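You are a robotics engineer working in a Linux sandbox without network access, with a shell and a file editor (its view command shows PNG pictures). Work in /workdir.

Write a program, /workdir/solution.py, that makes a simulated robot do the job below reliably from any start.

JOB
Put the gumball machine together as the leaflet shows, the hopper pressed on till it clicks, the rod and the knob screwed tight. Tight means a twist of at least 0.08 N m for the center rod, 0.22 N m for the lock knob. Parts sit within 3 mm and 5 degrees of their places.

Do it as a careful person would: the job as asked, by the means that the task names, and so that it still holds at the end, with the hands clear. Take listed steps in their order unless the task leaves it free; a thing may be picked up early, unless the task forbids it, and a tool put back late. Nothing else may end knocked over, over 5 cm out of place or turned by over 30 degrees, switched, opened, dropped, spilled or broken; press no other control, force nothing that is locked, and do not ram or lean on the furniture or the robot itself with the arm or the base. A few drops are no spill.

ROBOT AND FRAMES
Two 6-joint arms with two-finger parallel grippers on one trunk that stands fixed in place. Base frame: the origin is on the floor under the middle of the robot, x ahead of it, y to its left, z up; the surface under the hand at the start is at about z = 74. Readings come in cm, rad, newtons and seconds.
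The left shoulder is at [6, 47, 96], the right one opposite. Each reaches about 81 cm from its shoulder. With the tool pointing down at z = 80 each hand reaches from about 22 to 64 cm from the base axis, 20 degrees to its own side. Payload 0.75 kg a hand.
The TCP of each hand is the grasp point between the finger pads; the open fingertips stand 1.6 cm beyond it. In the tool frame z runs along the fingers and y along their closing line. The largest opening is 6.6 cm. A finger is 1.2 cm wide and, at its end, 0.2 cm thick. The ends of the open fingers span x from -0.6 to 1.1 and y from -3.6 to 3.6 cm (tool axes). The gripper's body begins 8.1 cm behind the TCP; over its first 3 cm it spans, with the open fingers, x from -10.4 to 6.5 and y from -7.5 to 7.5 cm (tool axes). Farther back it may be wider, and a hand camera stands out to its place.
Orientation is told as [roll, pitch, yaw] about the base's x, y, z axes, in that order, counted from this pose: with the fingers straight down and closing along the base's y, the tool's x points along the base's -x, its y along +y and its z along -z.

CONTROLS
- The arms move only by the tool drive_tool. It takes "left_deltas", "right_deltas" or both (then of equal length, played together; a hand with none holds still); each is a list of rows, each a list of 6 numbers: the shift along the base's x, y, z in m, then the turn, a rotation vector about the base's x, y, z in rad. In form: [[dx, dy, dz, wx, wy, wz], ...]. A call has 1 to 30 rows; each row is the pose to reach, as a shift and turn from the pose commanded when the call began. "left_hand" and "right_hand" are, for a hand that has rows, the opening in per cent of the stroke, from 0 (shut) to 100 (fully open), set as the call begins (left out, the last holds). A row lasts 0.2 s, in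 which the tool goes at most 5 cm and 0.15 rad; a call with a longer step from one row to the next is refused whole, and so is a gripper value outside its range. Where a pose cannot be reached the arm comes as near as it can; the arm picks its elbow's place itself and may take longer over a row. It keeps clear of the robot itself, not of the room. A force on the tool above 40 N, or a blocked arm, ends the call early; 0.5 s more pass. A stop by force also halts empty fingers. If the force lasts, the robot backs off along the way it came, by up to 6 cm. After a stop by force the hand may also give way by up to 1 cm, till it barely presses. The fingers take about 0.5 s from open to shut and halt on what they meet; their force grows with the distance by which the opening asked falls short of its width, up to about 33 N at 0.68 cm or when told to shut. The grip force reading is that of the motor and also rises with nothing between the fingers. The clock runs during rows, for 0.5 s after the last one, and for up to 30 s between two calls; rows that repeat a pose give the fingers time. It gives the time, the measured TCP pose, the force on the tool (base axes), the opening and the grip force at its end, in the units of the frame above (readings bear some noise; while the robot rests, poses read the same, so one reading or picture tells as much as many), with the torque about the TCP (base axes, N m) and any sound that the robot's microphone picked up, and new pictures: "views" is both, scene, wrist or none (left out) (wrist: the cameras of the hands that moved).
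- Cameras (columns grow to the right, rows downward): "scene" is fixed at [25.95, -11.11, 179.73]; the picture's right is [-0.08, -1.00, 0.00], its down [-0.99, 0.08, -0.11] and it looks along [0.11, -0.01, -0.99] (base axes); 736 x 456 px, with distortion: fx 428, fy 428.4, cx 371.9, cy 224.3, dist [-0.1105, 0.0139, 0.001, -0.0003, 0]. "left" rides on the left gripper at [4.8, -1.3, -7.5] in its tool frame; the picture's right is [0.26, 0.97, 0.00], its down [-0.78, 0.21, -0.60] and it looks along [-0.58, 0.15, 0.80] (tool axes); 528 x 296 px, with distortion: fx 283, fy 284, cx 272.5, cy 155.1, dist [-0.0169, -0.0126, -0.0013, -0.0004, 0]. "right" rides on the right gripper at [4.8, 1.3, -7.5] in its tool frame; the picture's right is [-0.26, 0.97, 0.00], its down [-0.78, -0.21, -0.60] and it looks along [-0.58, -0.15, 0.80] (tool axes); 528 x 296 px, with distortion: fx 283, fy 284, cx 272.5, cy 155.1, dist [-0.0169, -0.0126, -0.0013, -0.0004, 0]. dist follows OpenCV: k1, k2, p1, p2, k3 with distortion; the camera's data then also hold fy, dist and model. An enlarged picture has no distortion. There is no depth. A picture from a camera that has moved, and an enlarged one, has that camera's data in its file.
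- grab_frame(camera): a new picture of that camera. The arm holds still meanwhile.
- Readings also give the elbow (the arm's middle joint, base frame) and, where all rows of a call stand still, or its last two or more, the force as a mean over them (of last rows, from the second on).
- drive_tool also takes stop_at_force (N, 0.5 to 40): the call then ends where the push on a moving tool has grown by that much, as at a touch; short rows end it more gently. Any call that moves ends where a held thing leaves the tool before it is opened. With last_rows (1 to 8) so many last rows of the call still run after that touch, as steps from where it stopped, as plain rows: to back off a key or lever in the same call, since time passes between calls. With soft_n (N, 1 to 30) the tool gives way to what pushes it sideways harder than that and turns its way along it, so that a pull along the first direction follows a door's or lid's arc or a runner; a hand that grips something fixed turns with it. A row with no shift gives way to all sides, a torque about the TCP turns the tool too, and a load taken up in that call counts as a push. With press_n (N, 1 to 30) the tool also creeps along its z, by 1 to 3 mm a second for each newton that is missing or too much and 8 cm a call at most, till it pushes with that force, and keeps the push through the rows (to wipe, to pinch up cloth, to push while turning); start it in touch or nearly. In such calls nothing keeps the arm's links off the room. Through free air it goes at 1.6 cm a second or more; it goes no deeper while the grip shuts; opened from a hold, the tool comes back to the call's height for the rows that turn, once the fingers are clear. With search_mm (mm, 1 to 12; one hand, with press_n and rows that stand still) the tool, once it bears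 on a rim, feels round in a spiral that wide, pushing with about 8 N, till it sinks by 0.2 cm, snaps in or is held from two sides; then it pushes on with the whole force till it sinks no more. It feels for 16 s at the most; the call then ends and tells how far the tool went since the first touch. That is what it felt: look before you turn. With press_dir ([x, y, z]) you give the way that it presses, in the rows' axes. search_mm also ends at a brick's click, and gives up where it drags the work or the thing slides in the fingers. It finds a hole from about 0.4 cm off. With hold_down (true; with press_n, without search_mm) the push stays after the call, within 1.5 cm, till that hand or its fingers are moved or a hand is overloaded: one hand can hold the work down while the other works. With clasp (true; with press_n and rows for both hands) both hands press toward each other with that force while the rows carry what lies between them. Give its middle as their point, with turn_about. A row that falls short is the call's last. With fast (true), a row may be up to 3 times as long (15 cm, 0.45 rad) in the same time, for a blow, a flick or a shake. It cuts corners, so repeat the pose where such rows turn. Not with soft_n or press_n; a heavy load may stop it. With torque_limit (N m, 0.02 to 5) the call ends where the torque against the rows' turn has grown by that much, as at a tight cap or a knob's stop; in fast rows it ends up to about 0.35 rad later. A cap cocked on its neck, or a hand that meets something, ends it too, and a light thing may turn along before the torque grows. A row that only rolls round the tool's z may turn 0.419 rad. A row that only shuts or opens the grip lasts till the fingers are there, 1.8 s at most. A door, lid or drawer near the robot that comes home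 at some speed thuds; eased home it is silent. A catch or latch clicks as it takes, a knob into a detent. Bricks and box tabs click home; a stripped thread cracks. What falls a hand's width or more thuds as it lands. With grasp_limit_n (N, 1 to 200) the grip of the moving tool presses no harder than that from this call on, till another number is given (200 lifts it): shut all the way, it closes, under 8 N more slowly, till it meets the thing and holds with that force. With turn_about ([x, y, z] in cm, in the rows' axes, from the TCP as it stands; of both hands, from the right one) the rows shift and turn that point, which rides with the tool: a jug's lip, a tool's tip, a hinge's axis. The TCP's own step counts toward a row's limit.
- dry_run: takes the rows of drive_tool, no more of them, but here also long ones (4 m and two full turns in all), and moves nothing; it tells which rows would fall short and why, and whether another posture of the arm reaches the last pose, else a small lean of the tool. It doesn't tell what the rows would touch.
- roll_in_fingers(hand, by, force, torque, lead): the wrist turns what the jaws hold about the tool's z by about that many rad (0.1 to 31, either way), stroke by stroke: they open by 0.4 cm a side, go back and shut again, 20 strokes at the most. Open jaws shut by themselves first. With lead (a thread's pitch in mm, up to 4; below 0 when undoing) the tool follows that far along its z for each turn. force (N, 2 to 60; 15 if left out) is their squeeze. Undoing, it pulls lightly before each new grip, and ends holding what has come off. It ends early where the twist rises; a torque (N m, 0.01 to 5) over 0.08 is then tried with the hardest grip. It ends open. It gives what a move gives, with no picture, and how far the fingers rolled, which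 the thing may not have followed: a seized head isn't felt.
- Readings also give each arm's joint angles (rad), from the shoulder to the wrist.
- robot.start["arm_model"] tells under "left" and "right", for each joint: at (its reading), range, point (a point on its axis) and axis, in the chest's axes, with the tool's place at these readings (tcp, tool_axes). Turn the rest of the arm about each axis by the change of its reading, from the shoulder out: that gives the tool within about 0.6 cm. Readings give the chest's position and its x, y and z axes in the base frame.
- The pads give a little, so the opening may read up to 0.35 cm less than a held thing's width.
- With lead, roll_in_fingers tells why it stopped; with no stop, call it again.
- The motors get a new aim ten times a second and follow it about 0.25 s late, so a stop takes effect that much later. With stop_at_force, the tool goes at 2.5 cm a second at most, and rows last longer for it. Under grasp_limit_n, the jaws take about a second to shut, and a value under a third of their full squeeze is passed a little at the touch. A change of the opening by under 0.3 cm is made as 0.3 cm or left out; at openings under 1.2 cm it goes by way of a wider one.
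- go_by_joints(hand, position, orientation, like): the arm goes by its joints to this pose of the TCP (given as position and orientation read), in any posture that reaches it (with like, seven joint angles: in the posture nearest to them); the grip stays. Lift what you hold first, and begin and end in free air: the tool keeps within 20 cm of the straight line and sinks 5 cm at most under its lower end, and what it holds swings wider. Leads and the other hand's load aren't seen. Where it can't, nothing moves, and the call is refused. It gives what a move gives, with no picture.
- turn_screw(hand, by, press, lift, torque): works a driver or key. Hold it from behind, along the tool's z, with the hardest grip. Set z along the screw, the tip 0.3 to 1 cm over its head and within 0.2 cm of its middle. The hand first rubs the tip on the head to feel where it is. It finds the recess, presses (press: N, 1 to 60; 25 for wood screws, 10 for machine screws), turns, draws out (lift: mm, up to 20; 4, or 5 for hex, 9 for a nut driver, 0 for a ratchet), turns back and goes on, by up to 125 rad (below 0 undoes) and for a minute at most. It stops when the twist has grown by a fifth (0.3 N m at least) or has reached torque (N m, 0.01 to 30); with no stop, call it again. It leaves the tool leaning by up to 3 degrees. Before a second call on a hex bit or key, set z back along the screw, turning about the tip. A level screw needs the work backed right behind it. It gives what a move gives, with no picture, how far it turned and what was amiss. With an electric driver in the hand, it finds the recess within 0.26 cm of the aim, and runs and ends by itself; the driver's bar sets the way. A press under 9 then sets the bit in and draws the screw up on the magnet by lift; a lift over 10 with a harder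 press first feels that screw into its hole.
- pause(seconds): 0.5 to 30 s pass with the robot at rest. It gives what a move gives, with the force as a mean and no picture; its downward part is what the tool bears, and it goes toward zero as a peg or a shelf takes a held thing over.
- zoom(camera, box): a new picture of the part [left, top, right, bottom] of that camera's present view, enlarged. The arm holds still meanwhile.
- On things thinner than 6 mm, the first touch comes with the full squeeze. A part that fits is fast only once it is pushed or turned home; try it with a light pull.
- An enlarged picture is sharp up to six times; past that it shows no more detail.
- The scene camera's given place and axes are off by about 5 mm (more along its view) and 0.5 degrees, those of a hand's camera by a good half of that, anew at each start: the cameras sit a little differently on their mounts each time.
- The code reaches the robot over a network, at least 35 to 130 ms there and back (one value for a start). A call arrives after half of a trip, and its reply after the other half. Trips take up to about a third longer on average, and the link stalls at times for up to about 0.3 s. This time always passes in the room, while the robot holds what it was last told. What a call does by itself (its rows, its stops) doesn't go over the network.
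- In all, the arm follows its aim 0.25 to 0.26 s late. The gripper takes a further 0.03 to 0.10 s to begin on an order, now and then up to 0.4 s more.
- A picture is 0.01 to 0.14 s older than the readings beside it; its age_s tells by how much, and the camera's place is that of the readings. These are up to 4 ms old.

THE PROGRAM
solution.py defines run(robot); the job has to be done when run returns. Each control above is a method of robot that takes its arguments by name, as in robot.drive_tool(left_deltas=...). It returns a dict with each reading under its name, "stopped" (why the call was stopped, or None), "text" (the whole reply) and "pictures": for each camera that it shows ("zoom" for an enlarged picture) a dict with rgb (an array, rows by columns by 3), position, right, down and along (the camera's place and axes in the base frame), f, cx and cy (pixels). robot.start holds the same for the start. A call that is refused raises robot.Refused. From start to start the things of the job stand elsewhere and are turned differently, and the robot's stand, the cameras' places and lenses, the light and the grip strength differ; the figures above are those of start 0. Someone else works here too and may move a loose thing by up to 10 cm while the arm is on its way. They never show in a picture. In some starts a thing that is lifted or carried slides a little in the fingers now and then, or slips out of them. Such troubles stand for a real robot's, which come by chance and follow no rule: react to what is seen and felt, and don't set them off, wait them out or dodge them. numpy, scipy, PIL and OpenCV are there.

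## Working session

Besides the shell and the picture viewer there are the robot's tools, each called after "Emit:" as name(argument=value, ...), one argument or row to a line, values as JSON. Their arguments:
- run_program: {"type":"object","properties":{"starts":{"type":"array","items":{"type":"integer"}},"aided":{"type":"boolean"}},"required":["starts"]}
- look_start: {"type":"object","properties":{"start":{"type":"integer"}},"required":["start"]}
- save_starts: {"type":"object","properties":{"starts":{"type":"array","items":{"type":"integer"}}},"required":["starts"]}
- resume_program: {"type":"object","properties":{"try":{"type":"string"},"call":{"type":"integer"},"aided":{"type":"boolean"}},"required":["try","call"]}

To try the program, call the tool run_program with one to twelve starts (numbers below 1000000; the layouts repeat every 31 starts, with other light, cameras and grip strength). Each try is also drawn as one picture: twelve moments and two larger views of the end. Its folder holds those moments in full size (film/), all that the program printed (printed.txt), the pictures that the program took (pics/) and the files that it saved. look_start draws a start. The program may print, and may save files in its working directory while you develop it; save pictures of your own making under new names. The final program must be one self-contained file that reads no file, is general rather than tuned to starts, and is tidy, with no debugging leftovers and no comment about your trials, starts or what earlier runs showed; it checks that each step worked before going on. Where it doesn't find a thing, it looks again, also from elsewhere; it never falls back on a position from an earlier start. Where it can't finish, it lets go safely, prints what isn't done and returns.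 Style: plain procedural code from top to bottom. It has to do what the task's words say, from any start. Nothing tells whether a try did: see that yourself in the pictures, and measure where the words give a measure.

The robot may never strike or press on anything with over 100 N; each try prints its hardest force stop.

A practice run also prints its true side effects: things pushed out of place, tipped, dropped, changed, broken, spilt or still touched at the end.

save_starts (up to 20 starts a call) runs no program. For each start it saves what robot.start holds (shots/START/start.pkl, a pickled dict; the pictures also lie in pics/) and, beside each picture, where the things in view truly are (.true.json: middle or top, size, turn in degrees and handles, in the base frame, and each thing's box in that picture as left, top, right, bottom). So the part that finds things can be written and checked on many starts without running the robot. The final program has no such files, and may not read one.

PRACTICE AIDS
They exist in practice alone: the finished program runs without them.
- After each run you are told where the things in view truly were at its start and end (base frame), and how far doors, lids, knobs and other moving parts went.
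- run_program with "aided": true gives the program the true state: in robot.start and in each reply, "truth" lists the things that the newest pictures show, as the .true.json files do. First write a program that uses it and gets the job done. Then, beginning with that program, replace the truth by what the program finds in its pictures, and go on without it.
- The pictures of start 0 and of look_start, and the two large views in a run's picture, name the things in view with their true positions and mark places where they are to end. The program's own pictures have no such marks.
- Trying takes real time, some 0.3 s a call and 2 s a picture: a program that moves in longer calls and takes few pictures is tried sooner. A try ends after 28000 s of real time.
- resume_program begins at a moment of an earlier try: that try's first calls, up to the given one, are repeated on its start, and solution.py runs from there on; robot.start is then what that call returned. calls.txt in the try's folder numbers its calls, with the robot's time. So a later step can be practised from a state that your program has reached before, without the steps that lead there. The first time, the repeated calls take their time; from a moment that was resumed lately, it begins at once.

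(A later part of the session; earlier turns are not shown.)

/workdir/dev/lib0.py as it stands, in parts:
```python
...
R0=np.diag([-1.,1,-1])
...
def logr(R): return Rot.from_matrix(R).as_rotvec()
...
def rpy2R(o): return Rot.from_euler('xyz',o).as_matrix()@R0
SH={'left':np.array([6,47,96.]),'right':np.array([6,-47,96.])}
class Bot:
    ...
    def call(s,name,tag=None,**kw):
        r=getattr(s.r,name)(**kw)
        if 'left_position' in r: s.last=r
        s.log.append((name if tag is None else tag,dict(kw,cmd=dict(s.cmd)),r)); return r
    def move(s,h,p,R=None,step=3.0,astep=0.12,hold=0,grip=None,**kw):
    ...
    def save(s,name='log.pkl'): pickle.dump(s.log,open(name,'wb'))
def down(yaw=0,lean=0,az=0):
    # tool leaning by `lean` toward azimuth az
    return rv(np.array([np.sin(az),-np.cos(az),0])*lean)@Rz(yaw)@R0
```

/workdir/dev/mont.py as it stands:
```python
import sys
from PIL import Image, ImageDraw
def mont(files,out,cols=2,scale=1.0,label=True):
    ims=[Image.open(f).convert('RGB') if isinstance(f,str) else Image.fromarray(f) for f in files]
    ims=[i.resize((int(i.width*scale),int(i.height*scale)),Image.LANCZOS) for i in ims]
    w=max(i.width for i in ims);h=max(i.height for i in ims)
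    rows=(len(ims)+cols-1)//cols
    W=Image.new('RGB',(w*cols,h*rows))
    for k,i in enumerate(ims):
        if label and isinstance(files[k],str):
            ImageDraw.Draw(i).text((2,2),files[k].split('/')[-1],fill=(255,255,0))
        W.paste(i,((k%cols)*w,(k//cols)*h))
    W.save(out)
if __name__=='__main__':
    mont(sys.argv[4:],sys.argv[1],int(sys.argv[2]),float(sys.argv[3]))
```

```bash
cd /workdir; cat > /tmp/a.py <<'E'
import sys; sys.path.insert(0,'dev')
from lib0 import *
np.set_printoptions(precision=3,suppress=True,linewidth=200)
L=pickle.load(open('runs/004_start1/log.pkl','rb'))
for k,(n,kw,r) in enumerate(L):
    if n[:3] in('ste','rot') and (n in('step0','step2','rot0','rot2')):
        p,R=kw['cmd']['right']
        print(n,p,np.array(r['right_position'])-p,np.degrees(logr(rpy2R(r['right_orientation'])@R.T)).round(1),r['right_joint angles'],r['right_ft_force'])
E
python3 /tmp/a.py; python3 dev/mont.py /tmp/a.png 3 1 runs/004_start1/pics/1*_left.png runs/004_start1/pics/1*_right.png
```

```text
step0 [ 36.2 -20.  100. ] [-0.22 -0.04  0.11] [-1.   0.1  0.3] [0.738, 0.169, 0.0, 1.552, -0.01, 1.435, 0.733] [-3.1, -1.4, -1.7]
step0 [ 36.4 -20.  100. ] [-0.3   0.02  0.12] [-0.9  0.1  0.3] [0.737, 0.173, 0.0, 1.546, -0.01, 1.436, 0.731] [-2.6, -1.4, -1.1]
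step0 [ 36.6 -20.  100. ] [-0.27 -0.04  0.14] [-0.9  0.1  0.2] [0.731, 0.176, 0.0, 1.539, -0.01, 1.436, 0.728] [-1.3, -2.7, -1.7]
step0 [ 36.8 -20.  100. ] [-0.25 -0.03  0.14] [-0.9  0.1  0.2] [0.728, 0.183, 0.0, 1.531, -0.01, 1.44, 0.724] [-3.3, -1.6, -1.0]
step0 [ 37. -20. 100.] [-0.27 -0.04  0.15] [-1.   0.1  0.2] [0.726, 0.187, 0.0, 1.525, -0.01, 1.442, 0.723] [-2.3, -3.1, -0.8]
step0 [ 37.2 -20.  100. ] [-0.23  0.    0.13] [-1.   0.1  0.3] [0.723, 0.194, 0.0, 1.517, -0.01, 1.445, 0.719] [-1.5, -1.9, -1.5]
step0 [ 37. -20. 100.] [-0.   -0.02  0.13] [-1.   0.1  0.3] [0.721, 0.194, 0.0, 1.515, -0.01, 1.445, 0.717] [-1.5, -0.8, -0.8]
step0 [ 36.8 -20.  100. ] [ 0.14 -0.01  0.09] [-1.1  0.2  0.2] [0.723, 0.195, 0.0, 1.517, -0.01, 1.445, 0.719] [1.5, 0.8, 0.3]
step0 [ 36.6 -20.  100. ] [ 0.15  0.   -0.11] [-1.5  0.3  0.2] [0.728, 0.195, 0.0, 1.525, -0.016, 1.443, 0.726] [1.7, 1.0, 0.1]
step0 [ 36.4 -20.  100. ] [ 0.11 -0.08 -0.39] [-1.8  0.6  0.2] [0.731, 0.195, 0.0, 1.532, -0.016, 1.443, 0.73] [2.0, 1.8, 1.1]
step0 [ 36.2 -20.  100. ] [ 0.13 -0.05 -0.59] [-2.   0.8  0.2] [0.735, 0.195, 0.0, 1.539, -0.016, 1.442, 0.733] [1.9, 2.1, 0.7]
step0 [ 36. -20. 100.] [ 0.12 -0.02 -0.73] [-2.2  1.   0.2] [0.738, 0.194, 0.0, 1.546, -0.016, 1.442, 0.735] [3.3, 2.1, 0.5]
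step0 [ 35.8 -20.  100. ] [ 0.15 -0.02 -0.85] [-2.3  1.2  0.3] [0.742, 0.194, 0.0, 1.552, -0.016, 1.44, 0.738] [3.5, 2.4, 0.8]
step0 [ 35.6 -20.  100. ] [ 0.16  0.   -0.88] [-2.3  1.2  0.3] [0.745, 0.19, 0.0, 1.559, -0.016, 1.438, 0.742] [2.8, 1.8, 1.0]
step0 [ 35.4 -20.  100. ] [ 0.15 -0.03 -0.87] [-2.3  1.2  0.3] [0.747, 0.183, 0.0, 1.566, -0.016, 1.435, 0.745] [3.7, 2.2, 0.5]
step0 [ 35.2 -20.  100. ] [ 0.16 -0.04 -0.81] [-2.3  1.1  0.3] [0.75, 0.178, 0.0, 1.571, -0.016, 1.435, 0.749] [3.1, 1.7, 1.0]
step0 [ 35. -20. 100.] [ 0.17 -0.05 -0.89] [-2.3  1.1  0.1] [0.754, 0.175, 0.0, 1.58, -0.016, 1.429, 0.752] [2.7, 2.2, 1.0]
step0 [ 34.8 -20.  100. ] [ 0.15 -0.07 -0.87] [-2.3  1.1  0.1] [0.757, 0.169, 0.0, 1.587, -0.016, 1.429, 0.757] [2.8, 2.9, 1.3]
step0 [ 35. -20. 100.] [-0.08 -0.07 -0.86] [-2.3  1.1  0.1] [0.759, 0.168, 0.0, 1.588, -0.016, 1.429, 0.757] [0.8, 0.9, -0.1]
step0 [ 35.2 -20.  100. ] [-0.23 -0.11 -0.84] [-2.3  1.1  0.1] [0.757, 0.168, 0.0, 1.587, -0.016, 1.429, 0.756] [0.2, -0.7, -1.1]
step0 [ 35.4 -20.  100. ] [-0.2  -0.05 -0.59] [-2.   0.7  0.2] [0.754, 0.168, 0.0, 1.58, -0.016, 1.429, 0.752] [-1.2, -0.3, -0.5]
step0 [ 35.6 -20.  100. ] [-0.2  -0.07 -0.42] [-1.8  0.5  0.2] [0.75, 0.168, 0.0, 1.574, -0.016, 1.429, 0.749] [-0.6, -0.8, -1.6]
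step0 [ 35.8 -20.  100. ] [-0.23 -0.03 -0.21] [-1.6  0.3  0.2] [0.747, 0.168, 0.0, 1.566, -0.016, 1.431, 0.745] [-1.3, -1.1, -0.6]
step0 [ 36. -20. 100.] [-0.28 -0.05 -0.07] [-1.4  0.1  0.2] [0.745, 0.168, 0.0, 1.562, -0.016, 1.431, 0.742] [-3.4, -2.0, -1.1]
step2 [ 36.  -20.  100.2] [-0.1  -0.19 -0.26] [-1.6  0.3  0.2] [0.74, 0.171, 0.0, 1.555, -0.017, 1.438, 0.737] [-1.4, -1.8, -1.6]
step2 [ 36.  -20.  100.4] [-0.11 -0.17 -0.34] [-1.6  0.3  0.2] [0.74, 0.171, 0.0, 1.552, -0.017, 1.443, 0.737] [-1.7, -1.7, -0.9]
step2 [ 36.  -20.  100.6] [-0.08 -0.18 -0.35] [-1.6  0.3  0.2] [0.74, 0.171, 0.0, 1.545, -0.017, 1.45, 0.737] [-2.3, -1.7, -1.9]
step2 [ 36.  -20.  100.8] [-0.04 -0.13 -0.35] [-1.6  0.3  0.2] [0.74, 0.171, 0.0, 1.538, -0.017, 1.456, 0.737] [-1.4, -2.1, -1.6]
step2 [ 36. -20. 101.] [-0.07 -0.15 -0.43] [-1.7  0.4  0.2] [0.74, 0.171, 0.0, 1.534, -0.017, 1.461, 0.737] [-0.9, -1.5, -0.8]
step2 [ 36.  -20.  101.2] [-0.07 -0.14 -0.44] [-1.7  0.4  0.2] [0.74, 0.171, 0.0, 1.527, -0.017, 1.47, 0.737] [-1.4, -2.9, -1.6]
step2 [ 36. -20. 101.] [-0.06 -0.13 -0.22] [-1.7  0.4  0.2] [0.74, 0.171, 0.0, 1.527, -0.017, 1.47, 0.737] [-0.8, -0.8, -1.6]
step2 [ 36.  -20.  100.8] [-0.01 -0.09 -0.01] [-1.6  0.2  0.2] [0.74, 0.171, 0.0, 1.527, -0.017, 1.466, 0.737] [0.7, 0.0, 0.7]
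step2 [ 36.  -20.  100.6] [ 0.06 -0.03  0.11] [-1.4 -0.   0.3] [0.74, 0.171, 0.0, 1.529, -0.017, 1.459, 0.737] [0.8, 0.3, 1.3]
step2 [ 36.  -20.  100.4] [ 0.04 -0.03  0.14] [-1.4 -0.   0.3] [0.74, 0.171, 0.0, 1.534, -0.017, 1.452, 0.737] [1.1, 1.2, 0.5]
step2 [ 36.  -20.  100.2] [-0.01 -0.02  0.16] [-1.4 -0.   0.3] [0.74, 0.171, 0.0, 1.541, -0.017, 1.447, 0.737] [0.8, 0.9, 1.7]
step2 [ 36. -20. 100.] [-0.01 -0.1   0.18] [-1.4 -0.   0.3] [0.74, 0.171, 0.0, 1.546, -0.017, 1.442, 0.737] [1.2, 1.2, 1.8]
step2 [ 36.  -20.   99.8] [-0.01 -0.07  0.17] [-1.3 -0.   0.3] [0.74, 0.171, 0.0, 1.553, -0.017, 1.433, 0.737] [1.4, 1.8, 0.6]
step2 [ 36.  -20.   99.6] [ 0.02 -0.06  0.24] [-1.2 -0.1  0.3] [0.74, 0.171, 0.0, 1.559, -0.017, 1.426, 0.737] [1.0, 0.3, 0.6]
step2 [ 36.  -20.   99.4] [-0.03 -0.07  0.27] [-1.3 -0.   0.3] [0.74, 0.171, 0.0, 1.564, -0.017, 1.421, 0.737] [1.2, 1.3, 1.3]
step2 [ 36.  -20.   99.2] [-0.02 -0.07  0.31] [-1.2 -0.1  0.3] [0.74, 0.171, 0.0, 1.569, -0.017, 1.415, 0.738] [0.8, 1.0, 1.1]
step2 [ 36. -20.  99.] [-0.01 -0.08  0.43] [-1.2 -0.2  0.3] [0.74, 0.171, 0.0, 1.571, -0.017, 1.41, 0.738] [0.3, 0.6, 1.5]
step2 [ 36.  -20.   98.8] [-0.02 -0.07  0.4 ] [-1.1 -0.2  0.3] [0.74, 0.171, 0.0, 1.58, -0.017, 1.401, 0.738] [1.0, 1.0, 0.3]
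step2 [ 36. -20.  99.] [-0.02 -0.07  0.18] [-1.2 -0.2  0.3] [0.74, 0.173, 0.0, 1.58, -0.017, 1.401, 0.738] [-1.0, -0.7, 0.9]
step2 [ 36.  -20.   99.2] [-0.07 -0.12 -0.02] [-1.3 -0.1  0.3] [0.74, 0.173, 0.0, 1.58, -0.017, 1.405, 0.738] [-1.5, -1.5, -0.4]
step2 [ 36.  -20.   99.4] [-0.13 -0.16 -0.15] [-1.5  0.1  0.3] [0.74, 0.173, 0.0, 1.576, -0.017, 1.412, 0.738] [-1.2, -1.9, -2.3]
step2 [ 36.  -20.   99.6] [-0.12 -0.17 -0.22] [-1.5  0.2  0.3] [0.74, 0.173, 0.0, 1.573, -0.017, 1.417, 0.738] [-1.7, -2.5, -2.2]
step2 [ 36.  -20.   99.8] [-0.12 -0.14 -0.27] [-1.5  0.2  0.3] [0.74, 0.173, 0.0, 1.567, -0.017, 1.424, 0.738] [-1.6, -1.6, -1.6]
step2 [ 36. -20. 100.] [-0.12 -0.15 -0.25] [-1.6  0.3  0.3] [0.74, 0.173, 0.0, 1.56, -0.017, 1.433, 0.738] [-1.9, -2.4, -1.4]
rot0 [ 36. -20. 100.] [-0.13 -0.03 -0.25] [-1.9  0.4  0.3] [0.74, 0.173, 0.0, 1.559, -0.01, 1.431, 0.737] [1.1, 0.1, -0.1]
rot0 [ 36. -20. 100.] [-0.09  0.02 -0.26] [-2.1  0.5  0.3] [0.737, 0.173, 0.0, 1.559, -0.005, 1.428, 0.731] [1.6, 1.2, 0.2]
rot0 [ 36. -20. 100.] [-0.03  0.1  -0.24] [-2.   0.5  0.1] [0.735, 0.173, 0.0, 1.56, 0.002, 1.421, 0.731] [1.9, 1.8, 0.8]
rot0 [ 36. -20. 100.] [-0.02  0.08 -0.39] [-2.2  0.7  0.2] [0.73, 0.171, 0.0, 1.566, 0.01, 1.414, 0.723] [1.9, 2.1, 1.4]
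rot0 [ 36. -20. 100.] [-0.02  0.12 -0.6 ] [-2.5  0.8  0.2] [0.728, 0.171, 0.0, 1.573, 0.014, 1.403, 0.721] [1.8, 2.1, 0.4]
rot0 [ 36. -20. 100.] [ 0.05  0.14 -0.65] [-2.6  0.8  0.2] [0.724, 0.171, 0.0, 1.574, 0.021, 1.398, 0.716] [2.9, 2.5, 1.2]
rot0 [ 36. -20. 100.] [ 0.1   0.08 -0.74] [-2.   0.9  0.3] [0.723, 0.171, 0.0, 1.578, 0.023, 1.395, 0.712] [2.4, 1.8, -0.1]
rot0 [ 36. -20. 100.] [ 0.02 -0.07 -0.74] [-1.9  0.8  0.2] [0.724, 0.171, 0.0, 1.578, 0.016, 1.4, 0.717] [-0.6, -0.2, -1.9]
rot0 [ 36. -20. 100.] [-0.01 -0.1  -0.72] [-1.8  0.6  0.2] [0.728, 0.171, 0.0, 1.578, 0.005, 1.403, 0.724] [0.4, 0.5, -1.3]
rot0 [ 36. -20. 100.] [-0.06 -0.14 -0.59] [-1.8  0.5  0.2] [0.731, 0.171, 0.0, 1.574, -0.002, 1.41, 0.728] [-1.4, -0.2, -0.7]
rot0 [ 36. -20. 100.] [-0.12 -0.15 -0.57] [-1.6  0.4  0.2] [0.737, 0.171, 0.0, 1.573, -0.007, 1.415, 0.733] [-0.9, -1.3, -2.0]
rot0 [ 36. -20. 100.] [-0.13 -0.13 -0.22] [-1.2  0.4  0.2] [0.737, 0.171, 0.0, 1.562, -0.01, 1.428, 0.735] [-1.4, -2.2, -2.1]
rot0 [ 36. -20. 100.] [-0.13 -0.15 -0.1 ] [-1.2 -0.   0.2] [0.744, 0.171, 0.0, 1.557, -0.023, 1.436, 0.742] [-1.3, -1.5, -0.4]
rot0 [ 36. -20. 100.] [-0.11 -0.17  0.1 ] [-1.3 -0.1  0.2] [0.747, 0.173, 0.0, 1.546, -0.031, 1.45, 0.747] [-2.1, -2.2, -1.6]
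rot0 [ 36. -20. 100.] [-0.09 -0.18  0.12] [-1.2 -0.2  0.2] [0.75, 0.176, 0.0, 1.541, -0.038, 1.457, 0.75] [-2.4, -2.0, -1.4]
rot0 [ 36. -20. 100.] [-0.09 -0.19  0.15] [-1.2 -0.2  0.2] [0.754, 0.182, 0.0, 1.536, -0.047, 1.464, 0.756] [-3.2, -2.7, -1.0]
rot0 [ 36. -20. 100.] [-0.09 -0.2   0.09] [-0.7 -0.1  0.2] [0.754, 0.183, 0.0, 1.534, -0.047, 1.466, 0.756] [-2.6, -2.1, -0.7]
rot0 [ 36. -20. 100.] [-0.08 -0.24  0.12] [-1.  -0.2  0.1] [0.759, 0.187, 0.0, 1.529, -0.058, 1.477, 0.763] [-3.2, -2.6, -1.3]
rot0 [ 36. -20. 100.] [-0.08 -0.17  0.11] [-1.5 -0.3  0.2] [0.761, 0.188, 0.0, 1.527, -0.058, 1.477, 0.764] [-0.3, -0.4, 0.5]
rot0 [ 36. -20. 100.] [-0.08 -0.07  0.11] [-1.6 -0.1  0.1] [0.757, 0.188, 0.0, 1.527, -0.051, 1.471, 0.761] [-0.1, 1.0, 0.2]
rot0 [ 36. -20. 100.] [-0.06  0.    0.01] [-1.7  0.1  0.1] [0.754, 0.188, 0.0, 1.531, -0.042, 1.464, 0.757] [1.1, 1.6, 1.8]
rot0 [ 36. -20. 100.] [ 0.    0.07 -0.21] [-1.8 -0.   0. ] [0.752, 0.188, 0.0, 1.538, -0.037, 1.452, 0.756] [1.2, 3.0, 1.0]
rot0 [ 36. -20. 100.] [-0.02  0.09 -0.41] [-2.1  0.2  0. ] [0.75, 0.187, 0.0, 1.545, -0.031, 1.443, 0.752] [2.4, 2.4, 0.1]
rot0 [ 36. -20. 100.] [-0.03  0.07 -0.47] [-2.3  0.5  0.1] [0.745, 0.187, 0.0, 1.546, -0.023, 1.442, 0.747] [1.6, 0.5, 0.5]
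rot2 [ 36. -20. 100.] [-0.15 -0.17 -0.06] [-1.8 -0.1 -0.2] [0.745, 0.169, 0.0, 1.557, -0.024, 1.436, 0.74] [-0.6, -1.2, -0.7]
rot2 [ 36. -20. 100.] [-0.14 -0.16 -0.05] [-1.8 -0.1 -0.1] [0.745, 0.169, 0.0, 1.557, -0.024, 1.436, 0.73] [-0.4, -1.6, -1.2]
rot2 [ 36. -20. 100.] [-0.13 -0.13 -0.02] [-1.8 -0.2 -0.2] [0.745, 0.169, 0.0, 1.557, -0.024, 1.436, 0.721] [-0.4, -0.7, -0.8]
rot2 [ 36. -20. 100.] [-0.13 -0.13 -0.01] [-1.8 -0.2  0.1] [0.744, 0.169, 0.0, 1.557, -0.024, 1.436, 0.705] [-0.9, -1.8, -0.3]
rot2 [ 36. -20. 100.] [-0.12 -0.12 -0.01] [-1.8 -0.2 -0.1] [0.744, 0.169, 0.0, 1.555, -0.024, 1.436, 0.698] [-0.5, -0.3, -0.7]
rot2 [ 36. -20. 100.] [-0.12 -0.12 -0.01] [-1.8 -0.2 -0.3] [0.744, 0.169, 0.0, 1.555, -0.024, 1.436, 0.693] [0.1, -0.2, -0.4]
rot2 [ 36. -20. 100.] [-0.11 -0.11 -0.01] [-1.7 -0.2  0.2] [0.744, 0.169, 0.0, 1.555, -0.024, 1.435, 0.693] [-0.4, -0.5, 0.0]
rot2 [ 36. -20. 100.] [-0.11 -0.11 -0.01] [-1.7 -0.2  0.4] [0.744, 0.169, 0.0, 1.555, -0.024, 1.435, 0.7] [-0.7, -1.5, 0.3]
rot2 [ 36. -20. 100.] [-0.11 -0.1  -0.01] [-1.7 -0.2  0.6] [0.744, 0.169, 0.0, 1.555, -0.023, 1.435, 0.707] [-1.5, -1.6, -0.4]
rot2 [ 36. -20. 100.] [-0.1  -0.1  -0.01] [-1.7 -0.2  0.3] [0.744, 0.169, 0.0, 1.555, -0.023, 1.435, 0.721] [-0.8, -0.3, 0.1]
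rot2 [ 36. -20. 100.] [-0.1  -0.1  -0.01] [-1.7 -0.1  0.6] [0.744, 0.169, 0.0, 1.555, -0.023, 1.435, 0.724] [-0.5, -0.1, 0.1]
rot2 [ 36. -20. 100.] [-0.09 -0.1  -0.01] [-1.6 -0.1  0.5] [0.744, 0.171, 0.0, 1.555, -0.023, 1.435, 0.738] [-1.5, -2.6, -0.7]
rot2 [ 36. -20. 100.] [-0.08 -0.1  -0.01] [-1.6 -0.1  0.4] [0.744, 0.171, 0.0, 1.555, -0.023, 1.435, 0.749] [-1.5, 0.1, -0.4]
rot2 [ 36. -20. 100.] [-0.08 -0.09 -0.01] [-1.6 -0.1  0.1] [0.744, 0.171, 0.0, 1.555, -0.021, 1.435, 0.763] [-0.3, 0.9, 0.4]
rot2 [ 36. -20. 100.] [-0.09 -0.09 -0.01] [-1.6 -0.   0.5] [0.744, 0.171, 0.0, 1.555, -0.021, 1.435, 0.766] [-0.8, -0.1, 0.0]
rot2 [ 36. -20. 100.] [-0.09 -0.09 -0.02] [-1.6 -0.1  0.4] [0.744, 0.171, 0.0, 1.555, -0.021, 1.435, 0.778] [0.5, 0.6, 1.1]
rot2 [ 36. -20. 100.] [-0.09 -0.09 -0.02] [-1.5 -0.   0.3] [0.742, 0.171, 0.0, 1.555, -0.019, 1.435, 0.789] [-1.7, -0.7, -0.2]
rot2 [ 36. -20. 100.] [-0.09 -0.08 -0.02] [-1.5 -0.   0.6] [0.742, 0.171, 0.0, 1.555, -0.019, 1.435, 0.792] [-0.5, -0.7, -0.7]
rot2 [ 36. -20. 100.] [-0.08 -0.07 -0.01] [-1.5 -0.   0.1] [0.742, 0.171, 0.0, 1.555, -0.019, 1.435, 0.792] [0.2, 0.4, -0.5]
rot2 [ 36. -20. 100.] [-0.08 -0.07 -0.02] [-1.5  0.1 -0. ] [0.742, 0.171, 0.0, 1.555, -0.019, 1.435, 0.785] [0.0, 0.6, 0.5]
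rot2 [ 36. -20. 100.] [-0.09 -0.07 -0.03] [-1.5  0.  -0.1] [0.742, 0.171, 0.0, 1.555, -0.017, 1.435, 0.775] [-0.1, 0.5, 0.7]
rot2 [ 36. -20. 100.] [-0.1  -0.06 -0.04] [-1.4  0.  -0.2] [0.742, 0.171, 0.0, 1.555, -0.017, 1.435, 0.766] [0.9, 1.1, 1.4]
rot2 [ 36. -20. 100.] [-0.11 -0.06 -0.04] [-1.4  0.1  0.1] [0.742, 0.171, 0.0, 1.555, -0.016, 1.435, 0.752] [-1.0, -0.6, -0.5]
rot2 [ 36. -20. 100.] [-0.06 -0.1  -0.04] [-1.5  0.  -0.2] [0.742, 0.171, 0.0, 1.555, -0.019, 1.435, 0.749] [0.2, -0.6, 0.1]
```

View /tmp/a.png

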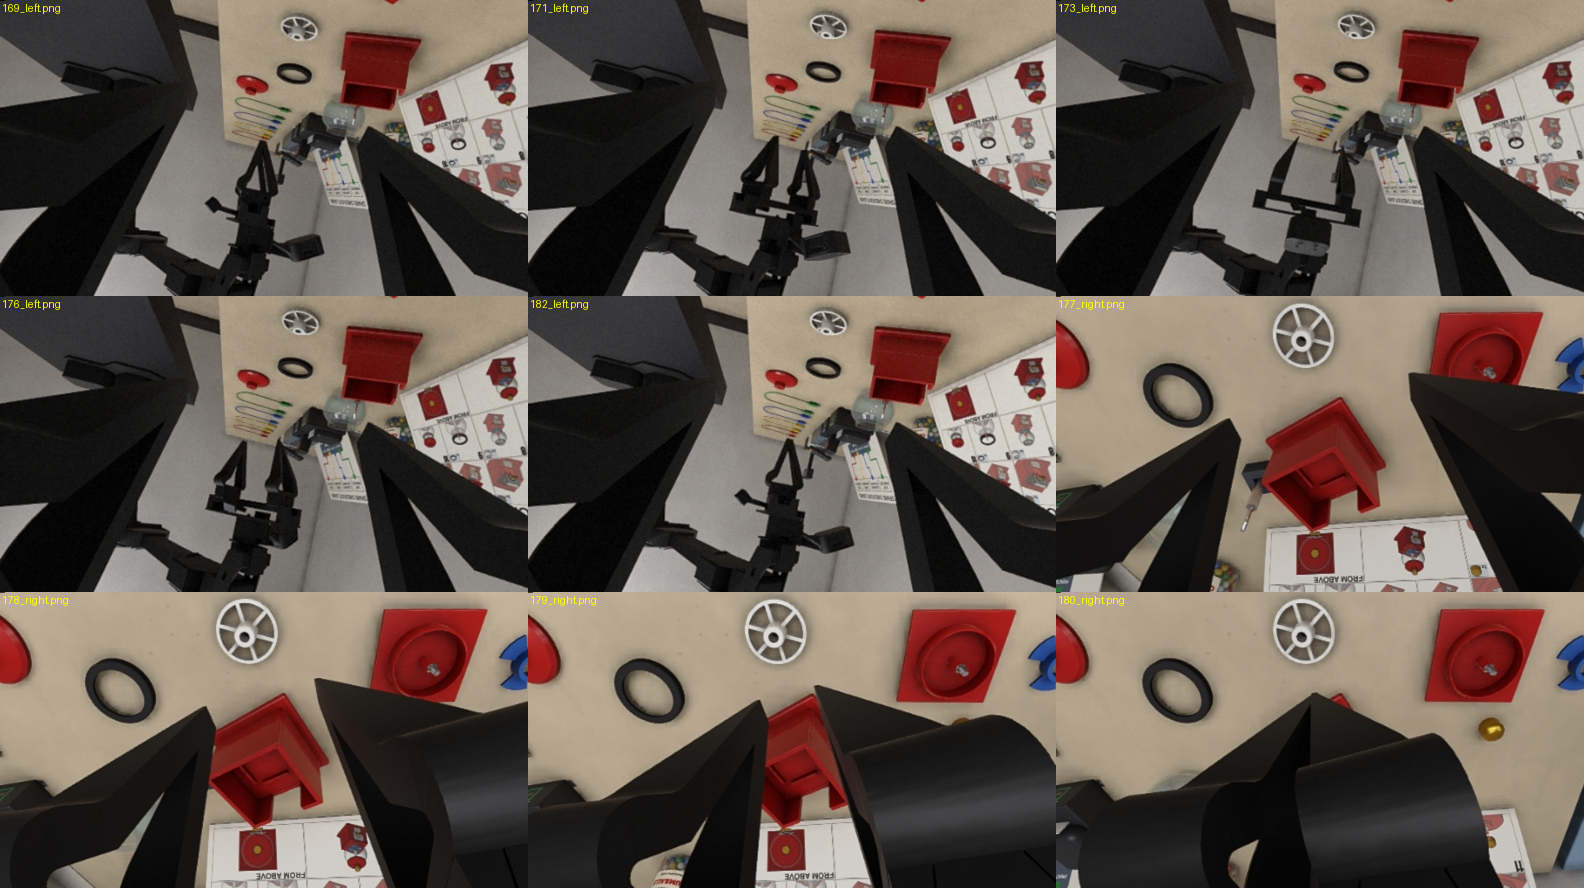

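```bash
cd /workdir; cat > dev/truth.py <<'E'
import json,pickle
def truth(s):
    T={}
    for c in ['scene','left','right']:
        for x in json.load(open(f'/workdir/shots/{s%31}/pics/000_{c}.true.json'))['things']:
            if 'foot_top_z' in x: T[x['name'].split()[-1]]=x
    return {k:v for k,v in T.items() if k in 'base cup mechanism wheel plate globe ring lid hopper rod knob'.split()}
E
cat > /tmp/a.py <<'E'
import sys; sys.path.insert(0,'dev')
from truth import *
import numpy as np
gz=dict(base=82,cup=77.5,mechanism=77.5,wheel=76.3,plate=75.8,globe=83,ring=75.7,lid=76.8,hopper=77.5,rod=83,knob=75.8)
for s in range(31):
    T=truth(s); out=[]
    for n,x in T.items():
        best=None
        for h,sy in (('L',47),('R',-47)):
            d=np.hypot(x['centre'][0]-6,x['centre'][1]-sy)
            for l in range(0,90):
                a=np.radians(l)
                if np.hypot(d-20*np.sin(a),gz[n]+20*np.cos(a)-96)<60.0: break
            if best is None or l<best[0]: best=(l,h)
        if best[0]>0: out.append(f'{n}:{best[1]}{best[0]}')
    print(s,' '.join(out))
E
python3 /tmp/a.py
```

```text
0 wheel:L41 knob:R29
1 hopper:L1 knob:L18
2 cup:R1 plate:L27 knob:R21
3 wheel:R42 plate:L13 knob:R15
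4 plate:R25
5 wheel:L40 plate:L11 rod:R18
6 wheel:L9 plate:L3 rod:R2
7 wheel:L43 hopper:R14
8 wheel:R35 plate:L4 knob:R12
9 cup:R17 rod:R2
10 mechanism:R17 plate:L32
11 cup:R10 rod:R18
12 wheel:R30 plate:R11 hopper:L15
13 plate:L10
14 mechanism:L2 wheel:R17
15 plate:L26
16 cup:L24 wheel:R39 plate:L8 globe:R8 rod:R9
17 wheel:R12 plate:L5 knob:L11
18 wheel:R33 plate:L17 rod:R2
19 wheel:L32 plate:R26
20 hopper:R10
21 wheel:R22 plate:L6 rod:R2 knob:L26
22 wheel:R11 plate:L11
23 wheel:L15 rod:R2 knob:R16
24 ring:L7
25 cup:L16 plate:L18 rod:R14 knob:L7
26 plate:L7
27 hopper:R20 rod:R2 knob:L22
28 base:L12 knob:R27
29 mechanism:L11 wheel:R20 plate:L19 rod:R2
30 base:L3 plate:R25 rod:R2
```

```bash
cd /workdir; cat >> dev/lib0.py <<'E'
CAMP={'left':np.array([4.8,-1.3,-7.5]),'right':np.array([4.8,1.3,-7.5])}
CAMR={'left':np.array([[0.26,0.97,0],[-0.78,0.21,-0.60],[-0.58,0.15,0.80]]),'right':np.array([[-0.26,0.97,0],[-0.78,-0.21,-0.60],[-0.58,-0.15,0.80]])}
def proj(pic,P):
    Q=(np.atleast_2d(P)-pic['position'])@np.array([pic['right'],pic['down'],pic['along']]).T
    x=Q[:,:2]/Q[:,2:]
    if 'dist' in pic:
        k1,k2,p1,p2,k3=pic['dist']; r2=(x**2).sum(1,keepdims=True); x=x*(1+k1*r2+k2*r2**2)
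    return x*[pic['f'],pic.get('fy',pic['f'])]+[pic['cx'],pic['cy']]
def park(b):
    for h,s in(('left',1),('right',-1)):
        p=b.cmd[h][0].copy(); p[2]=max(p[2],104); b.move(h,p)
        b.move(h,[30,s*60,106],down(s*0.4),step=4.5)
def heading(h,p): return np.arctan2(p[1]-SH[h][1],p[0]-SH[h][0])
def view(b,h,target,dist,lean,daz=0,zoom=3,tag=''):
    az=heading(h,target)+daz
    R=down(az,np.radians(lean),az)
    ray=CAMR[h].T@np.array([0,(100-155)/283,1]); ray/=np.linalg.norm(ray)
    p=np.array(target)-R@(CAMP[h]+ray*dist)
    r=b.move(h,p,R,views='wrist',tag='view '+tag)
    if zoom:
        u,v=proj(r['pictures'][h],np.array(target))[0]
        b.call('zoom',tag='zoom '+tag,camera=h,box=[int(max(0,u-264/zoom)),int(max(0,v-148/zoom)),int(u+264/zoom),int(v+148/zoom)])
    return p
E
cat > dev/e2.py <<'E'
def run(robot):
    b=Bot(robot)
    for h in b.cmd: b.cmd[h]=(b.cmd[h][0],R0)
    park(b)
    r=b.call('grab_frame',camera='scene'); pic=r['pictures']['scene']
    T={x['name'].split()[-1]:x for x in r['truth']} if isinstance(r['truth'],list) else {x['name'].split()[-1]:x for x in r['truth']['things']}
    T={k:v for k,v in T.items() if k in 'base cup mechanism wheel plate globe ring lid hopper rod knob'.split()}
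    for n,x in T.items():
        u,v=proj(pic,np.array(x['centre']))[0]
        b.call('zoom',tag='szoom '+n,camera='scene',box=[int(u-61),int(v-38),int(u+61),int(v+38)])
    for h in ('left','right'):
        for n,x in T.items():
            c=np.array(x['centre'])
            if (c[1]>-3)!=(h=='left'): continue
            big=n in('base','globe','hopper','rod')
            for lean,dist in ((0,27 if big else 24),(35,30 if big else 27)):
                az=heading(h,c)
                if np.hypot(*(c-SH[h])[:2])<38 and lean>0: continue
                view(b,h,c,dist,lean,zoom=1.7 if big else 2.5,tag=n)
        b.move(h,b.cmd[h][0]+[0,0,10])
        s=1 if h=='left' else -1
        b.move(h,[30,s*60,106],down(s*0.4),step=4.5)
    b.save()
E
cat dev/lib0.py dev/e2.py > solution.py
```

```text
(no output)
```

Emit:
run_program(
  starts=[0,7,5],
  aided=true,
)

```text
start 0: the program ran to its end; ended at 61 s after 60 calls; force stops 0; side effects: none; picture: runs/005_start0/film.png
truly, at the start (base frame, cm): machine base middle [41.5, -11.5, 78.5], turned 14.0 degrees; coin cup middle [33.0, 3.4, 75.9], turned -93.0 degrees; coin mechanism middle [35.0, 12.0, 76.2], turned 121.0 degrees; candy wheel middle [63.9, 2.9, 75.2], turned 34.0 degrees; brush plate middle [46.6, 14.6, 74.8], turned 11.0 degrees; globe middle [55.3, -43.5, 78.8], turned -126.0 degrees; sealing ring middle [36.9, -27.3, 74.6], turned 117.0 degrees; machine lid middle [37.5, -41.4, 75.5], turned 103.0 degrees; hopper middle [46.8, 4.0, 76.5], turned -90.0 degrees; center rod middle [58.3, -27.5, 79.9], turned 90.0 degrees; lock knob middle [65.8, -11.8, 75.0], turned 93.0 degrees
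truly, at the end (base frame, cm): machine base middle [41.5, -11.5, 78.5], turned 14.0 degrees; coin cup middle [33.0, 3.4, 75.9], turned -93.0 degrees; coin mechanism middle [35.0, 12.0, 76.2], turned 121.0 degrees; candy wheel middle [63.9, 2.9, 75.2], turned 34.0 degrees; brush plate middle [46.6, 14.6, 74.8], turned 11.0 degrees; globe middle [55.3, -43.5, 78.8], turned -126.0 degrees; sealing ring middle [36.9, -27.3, 74.6], turned 117.0 degrees; machine lid middle [37.5, -41.4, 75.5], turned 103.0 degrees; hopper middle [46.8, 4.0, 76.5], turned -90.0 degrees; center rod middle [58.3, -27.5, 79.9], turned 90.0 degrees; lock knob middle [65.8, -11.8, 75.0], turned 93.0 degrees; green lead middle [36.0, -66.5, 74.3]; green plug middle [46.7, -61.3, 74.6], turned -90.0 degrees; green plug middle [46.7, -71.7, 74.6], turned -90.0 degrees; blue plug middle [46.8, -78.3, 74.6], turned -90.0 degrees

start 7: the program ran to its end; ended at 63 s after 60 calls; force stops 0; side effects: none; picture: runs/005_start7/film.png
truly, at the start (base frame, cm): machine base middle [45.3, -9.2, 78.5], turned -180.0 degrees; coin cup middle [32.0, -19.3, 75.9], turned 37.0 degrees; coin mechanism middle [44.9, 8.3, 76.2], turned 177.0 degrees; candy wheel middle [65.5, 4.1, 75.2], turned 86.0 degrees; brush plate middle [52.7, 11.9, 74.8], turned 90.0 degrees; globe middle [47.0, -44.4, 78.8], turned -177.0 degrees; sealing ring middle [30.6, 8.0, 74.6], turned 131.0 degrees; machine lid middle [31.2, -42.0, 75.5], turned -152.0 degrees; hopper middle [63.5, -17.2, 76.5], turned 167.0 degrees; center rod middle [58.3, -27.5, 79.9], turned 90.0 degrees; lock knob middle [42.5, -21.2, 75.0], turned 57.0 degrees
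truly, at the end (base frame, cm): machine base middle [45.3, -9.2, 78.5], turned -180.0 degrees; coin cup middle [32.0, -19.3, 75.9], turned 37.0 degrees; coin mechanism middle [44.9, 8.3, 76.2], turned 177.0 degrees; candy wheel middle [65.5, 4.1, 75.2], turned 86.0 degrees; brush plate middle [52.7, 11.9, 74.8], turned 90.0 degrees; globe middle [47.0, -44.4, 78.8], turned -177.0 degrees; sealing ring middle [30.6, 8.0, 74.6], turned 131.0 degrees; machine lid middle [31.2, -42.0, 75.5], turned -152.0 degrees; hopper middle [63.5, -17.2, 76.5], turned 167.0 degrees; center rod middle [58.3, -27.5, 79.9], turned 90.0 degrees; lock knob middle [42.5, -21.2, 75.0], turned 57.0 degrees; green lead middle [36.0, -66.5, 74.3]; green plug middle [46.7, -61.3, 74.6], turned -90.0 degrees; green plug middle [46.7, -71.7, 74.6], turned -90.0 degrees; blue plug middle [46.8, -78.3, 74.6], turned -90.0 degrees

start 5: the program ran to its end; ended at 65 s after 60 calls; force stops 0; side effects: none; picture: runs/005_start5/film.png
truly, at the start (base frame, cm): machine base middle [44.3, 11.4, 78.5], turned 168.0 degrees; coin cup middle [31.2, 12.5, 75.9], turned 19.0 degrees; coin mechanism middle [31.0, 23.3, 76.2], turned -103.0 degrees; candy wheel middle [63.2, 2.2, 75.2], turned 122.0 degrees; brush plate middle [66.4, 26.6, 74.8], turned -68.0 degrees; globe middle [48.7, -18.8, 78.8], turned -72.0 degrees; sealing ring middle [32.0, -6.8, 74.6], turned 12.0 degrees; machine lid middle [32.9, -24.7, 75.5], turned -75.0 degrees; hopper middle [43.8, 29.7, 76.5], turned 33.0 degrees; center rod middle [58.3, -7.5, 79.9], turned 90.0 degrees; lock knob middle [57.6, 20.1, 75.0], turned -109.0 degrees; green tray middle [51.6, 64.5, 75.4], turned -90.0 degrees
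truly, at the end (base frame, cm): machine base middle [44.3, 11.4, 78.5], turned 168.0 degrees; coin cup middle [31.2, 12.5, 75.9], turned 19.0 degrees; coin mechanism middle [31.0, 23.3, 76.2], turned -103.0 degrees; candy wheel middle [63.2, 2.2, 75.2], turned 122.0 degrees; brush plate middle [66.4, 26.6, 74.8], turned -68.0 degrees; globe middle [48.7, -18.8, 78.8], turned -72.0 degrees; sealing ring middle [32.0, -6.8, 74.6], turned 12.0 degrees; machine lid middle [32.9, -24.7, 75.5], turned -75.0 degrees; hopper middle [43.8, 29.7, 76.5], turned 33.0 degrees; center rod middle [58.3, -7.5, 79.9], turned 90.0 degrees; lock knob middle [57.6, 20.1, 75.0], turned -109.0 degrees; green lead middle [36.0, -46.5, 74.3]; blue plug middle [46.8, -58.3, 74.6], turned -90.0 degrees; green plug middle [46.7, -51.7, 74.6], turned -90.0 degrees; green plug middle [46.7, -41.3, 74.6], turned -90.0 degrees; green tray middle [51.6, 64.5, 75.4], turned -90.0 degrees
```

```bash
cd /workdir; ls runs; cat runs/005*/printed.txt
```

```text
003_start1
004_start1
005_start0
005_start5
005_start7
```

```bash
cd /workdir; cat > dev/ds.py <<'E'
import pickle,glob,sys,numpy as np
sys.path.insert(0,'/workdir/dev')
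from mont import mont
def pics(run,prefix):
    L=pickle.load(open(f'/workdir/runs/{run}/log.pkl','rb'))
    return [(n,kw,r,list(r['pictures'].values())[0]) for n,kw,r in L if n.startswith(prefix) and r.get('pictures')]
E
cat > /tmp/a.py <<'E'
import sys; sys.path.insert(0,'dev')
from ds import *
ims=[]
for n in sys.argv[1:]:
  for run in ['005_start0','005_start7','005_start5']:
    ims+=[p['rgb'][::-1,::-1] for _,_,_,p in pics(run,'zoom '+n)]
print(len(ims),ims[0].shape)
mont(ims,'/tmp/a.png',3)
E
python3 /tmp/a.py base hopper mechanism
```

```text
17 (296, 528, 3)
```

View /tmp/a.png

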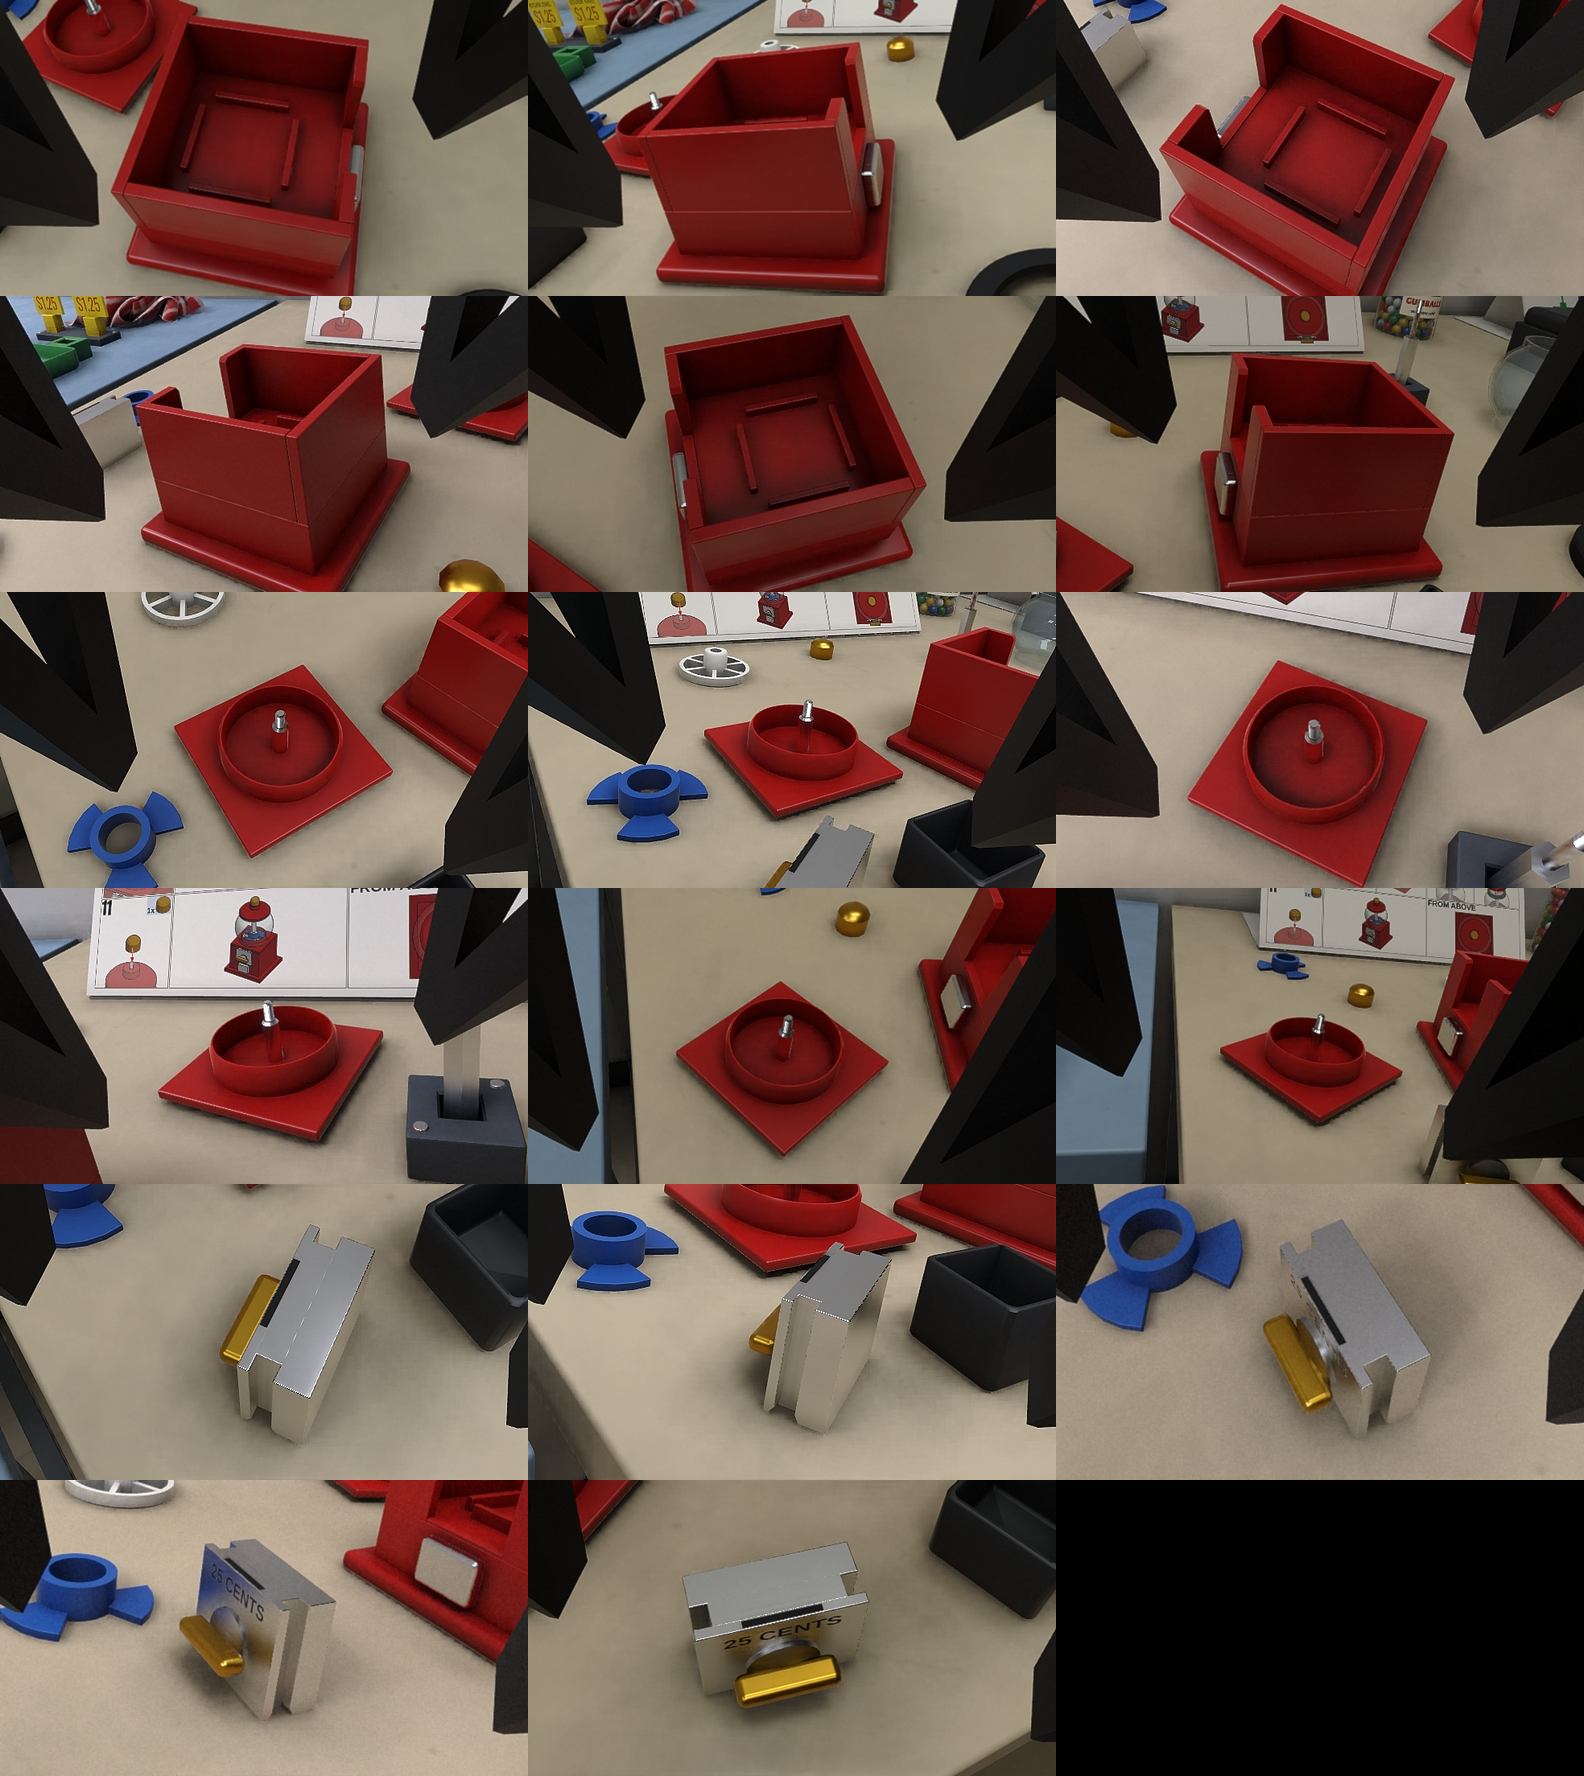

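```bash
cd /workdir; cat > /tmp/a.py <<'E'
import sys; sys.path.insert(0,'dev')
from ds import *
ims=[]
for n in sys.argv[1:]:
    l=[p['rgb'][::-1,::-1] for run in ['005_start0','005_start7','005_start5'] for _,_,_,p in pics(run,'zoom '+n)]
    ims+=[x[:,70:-70] for x in l[:2]+l[-1:]]
mont(ims,'/tmp/a.png',4)
E
python3 /tmp/a.py cup wheel plate rod globe ring lid knob
```

```text
(no output)
```

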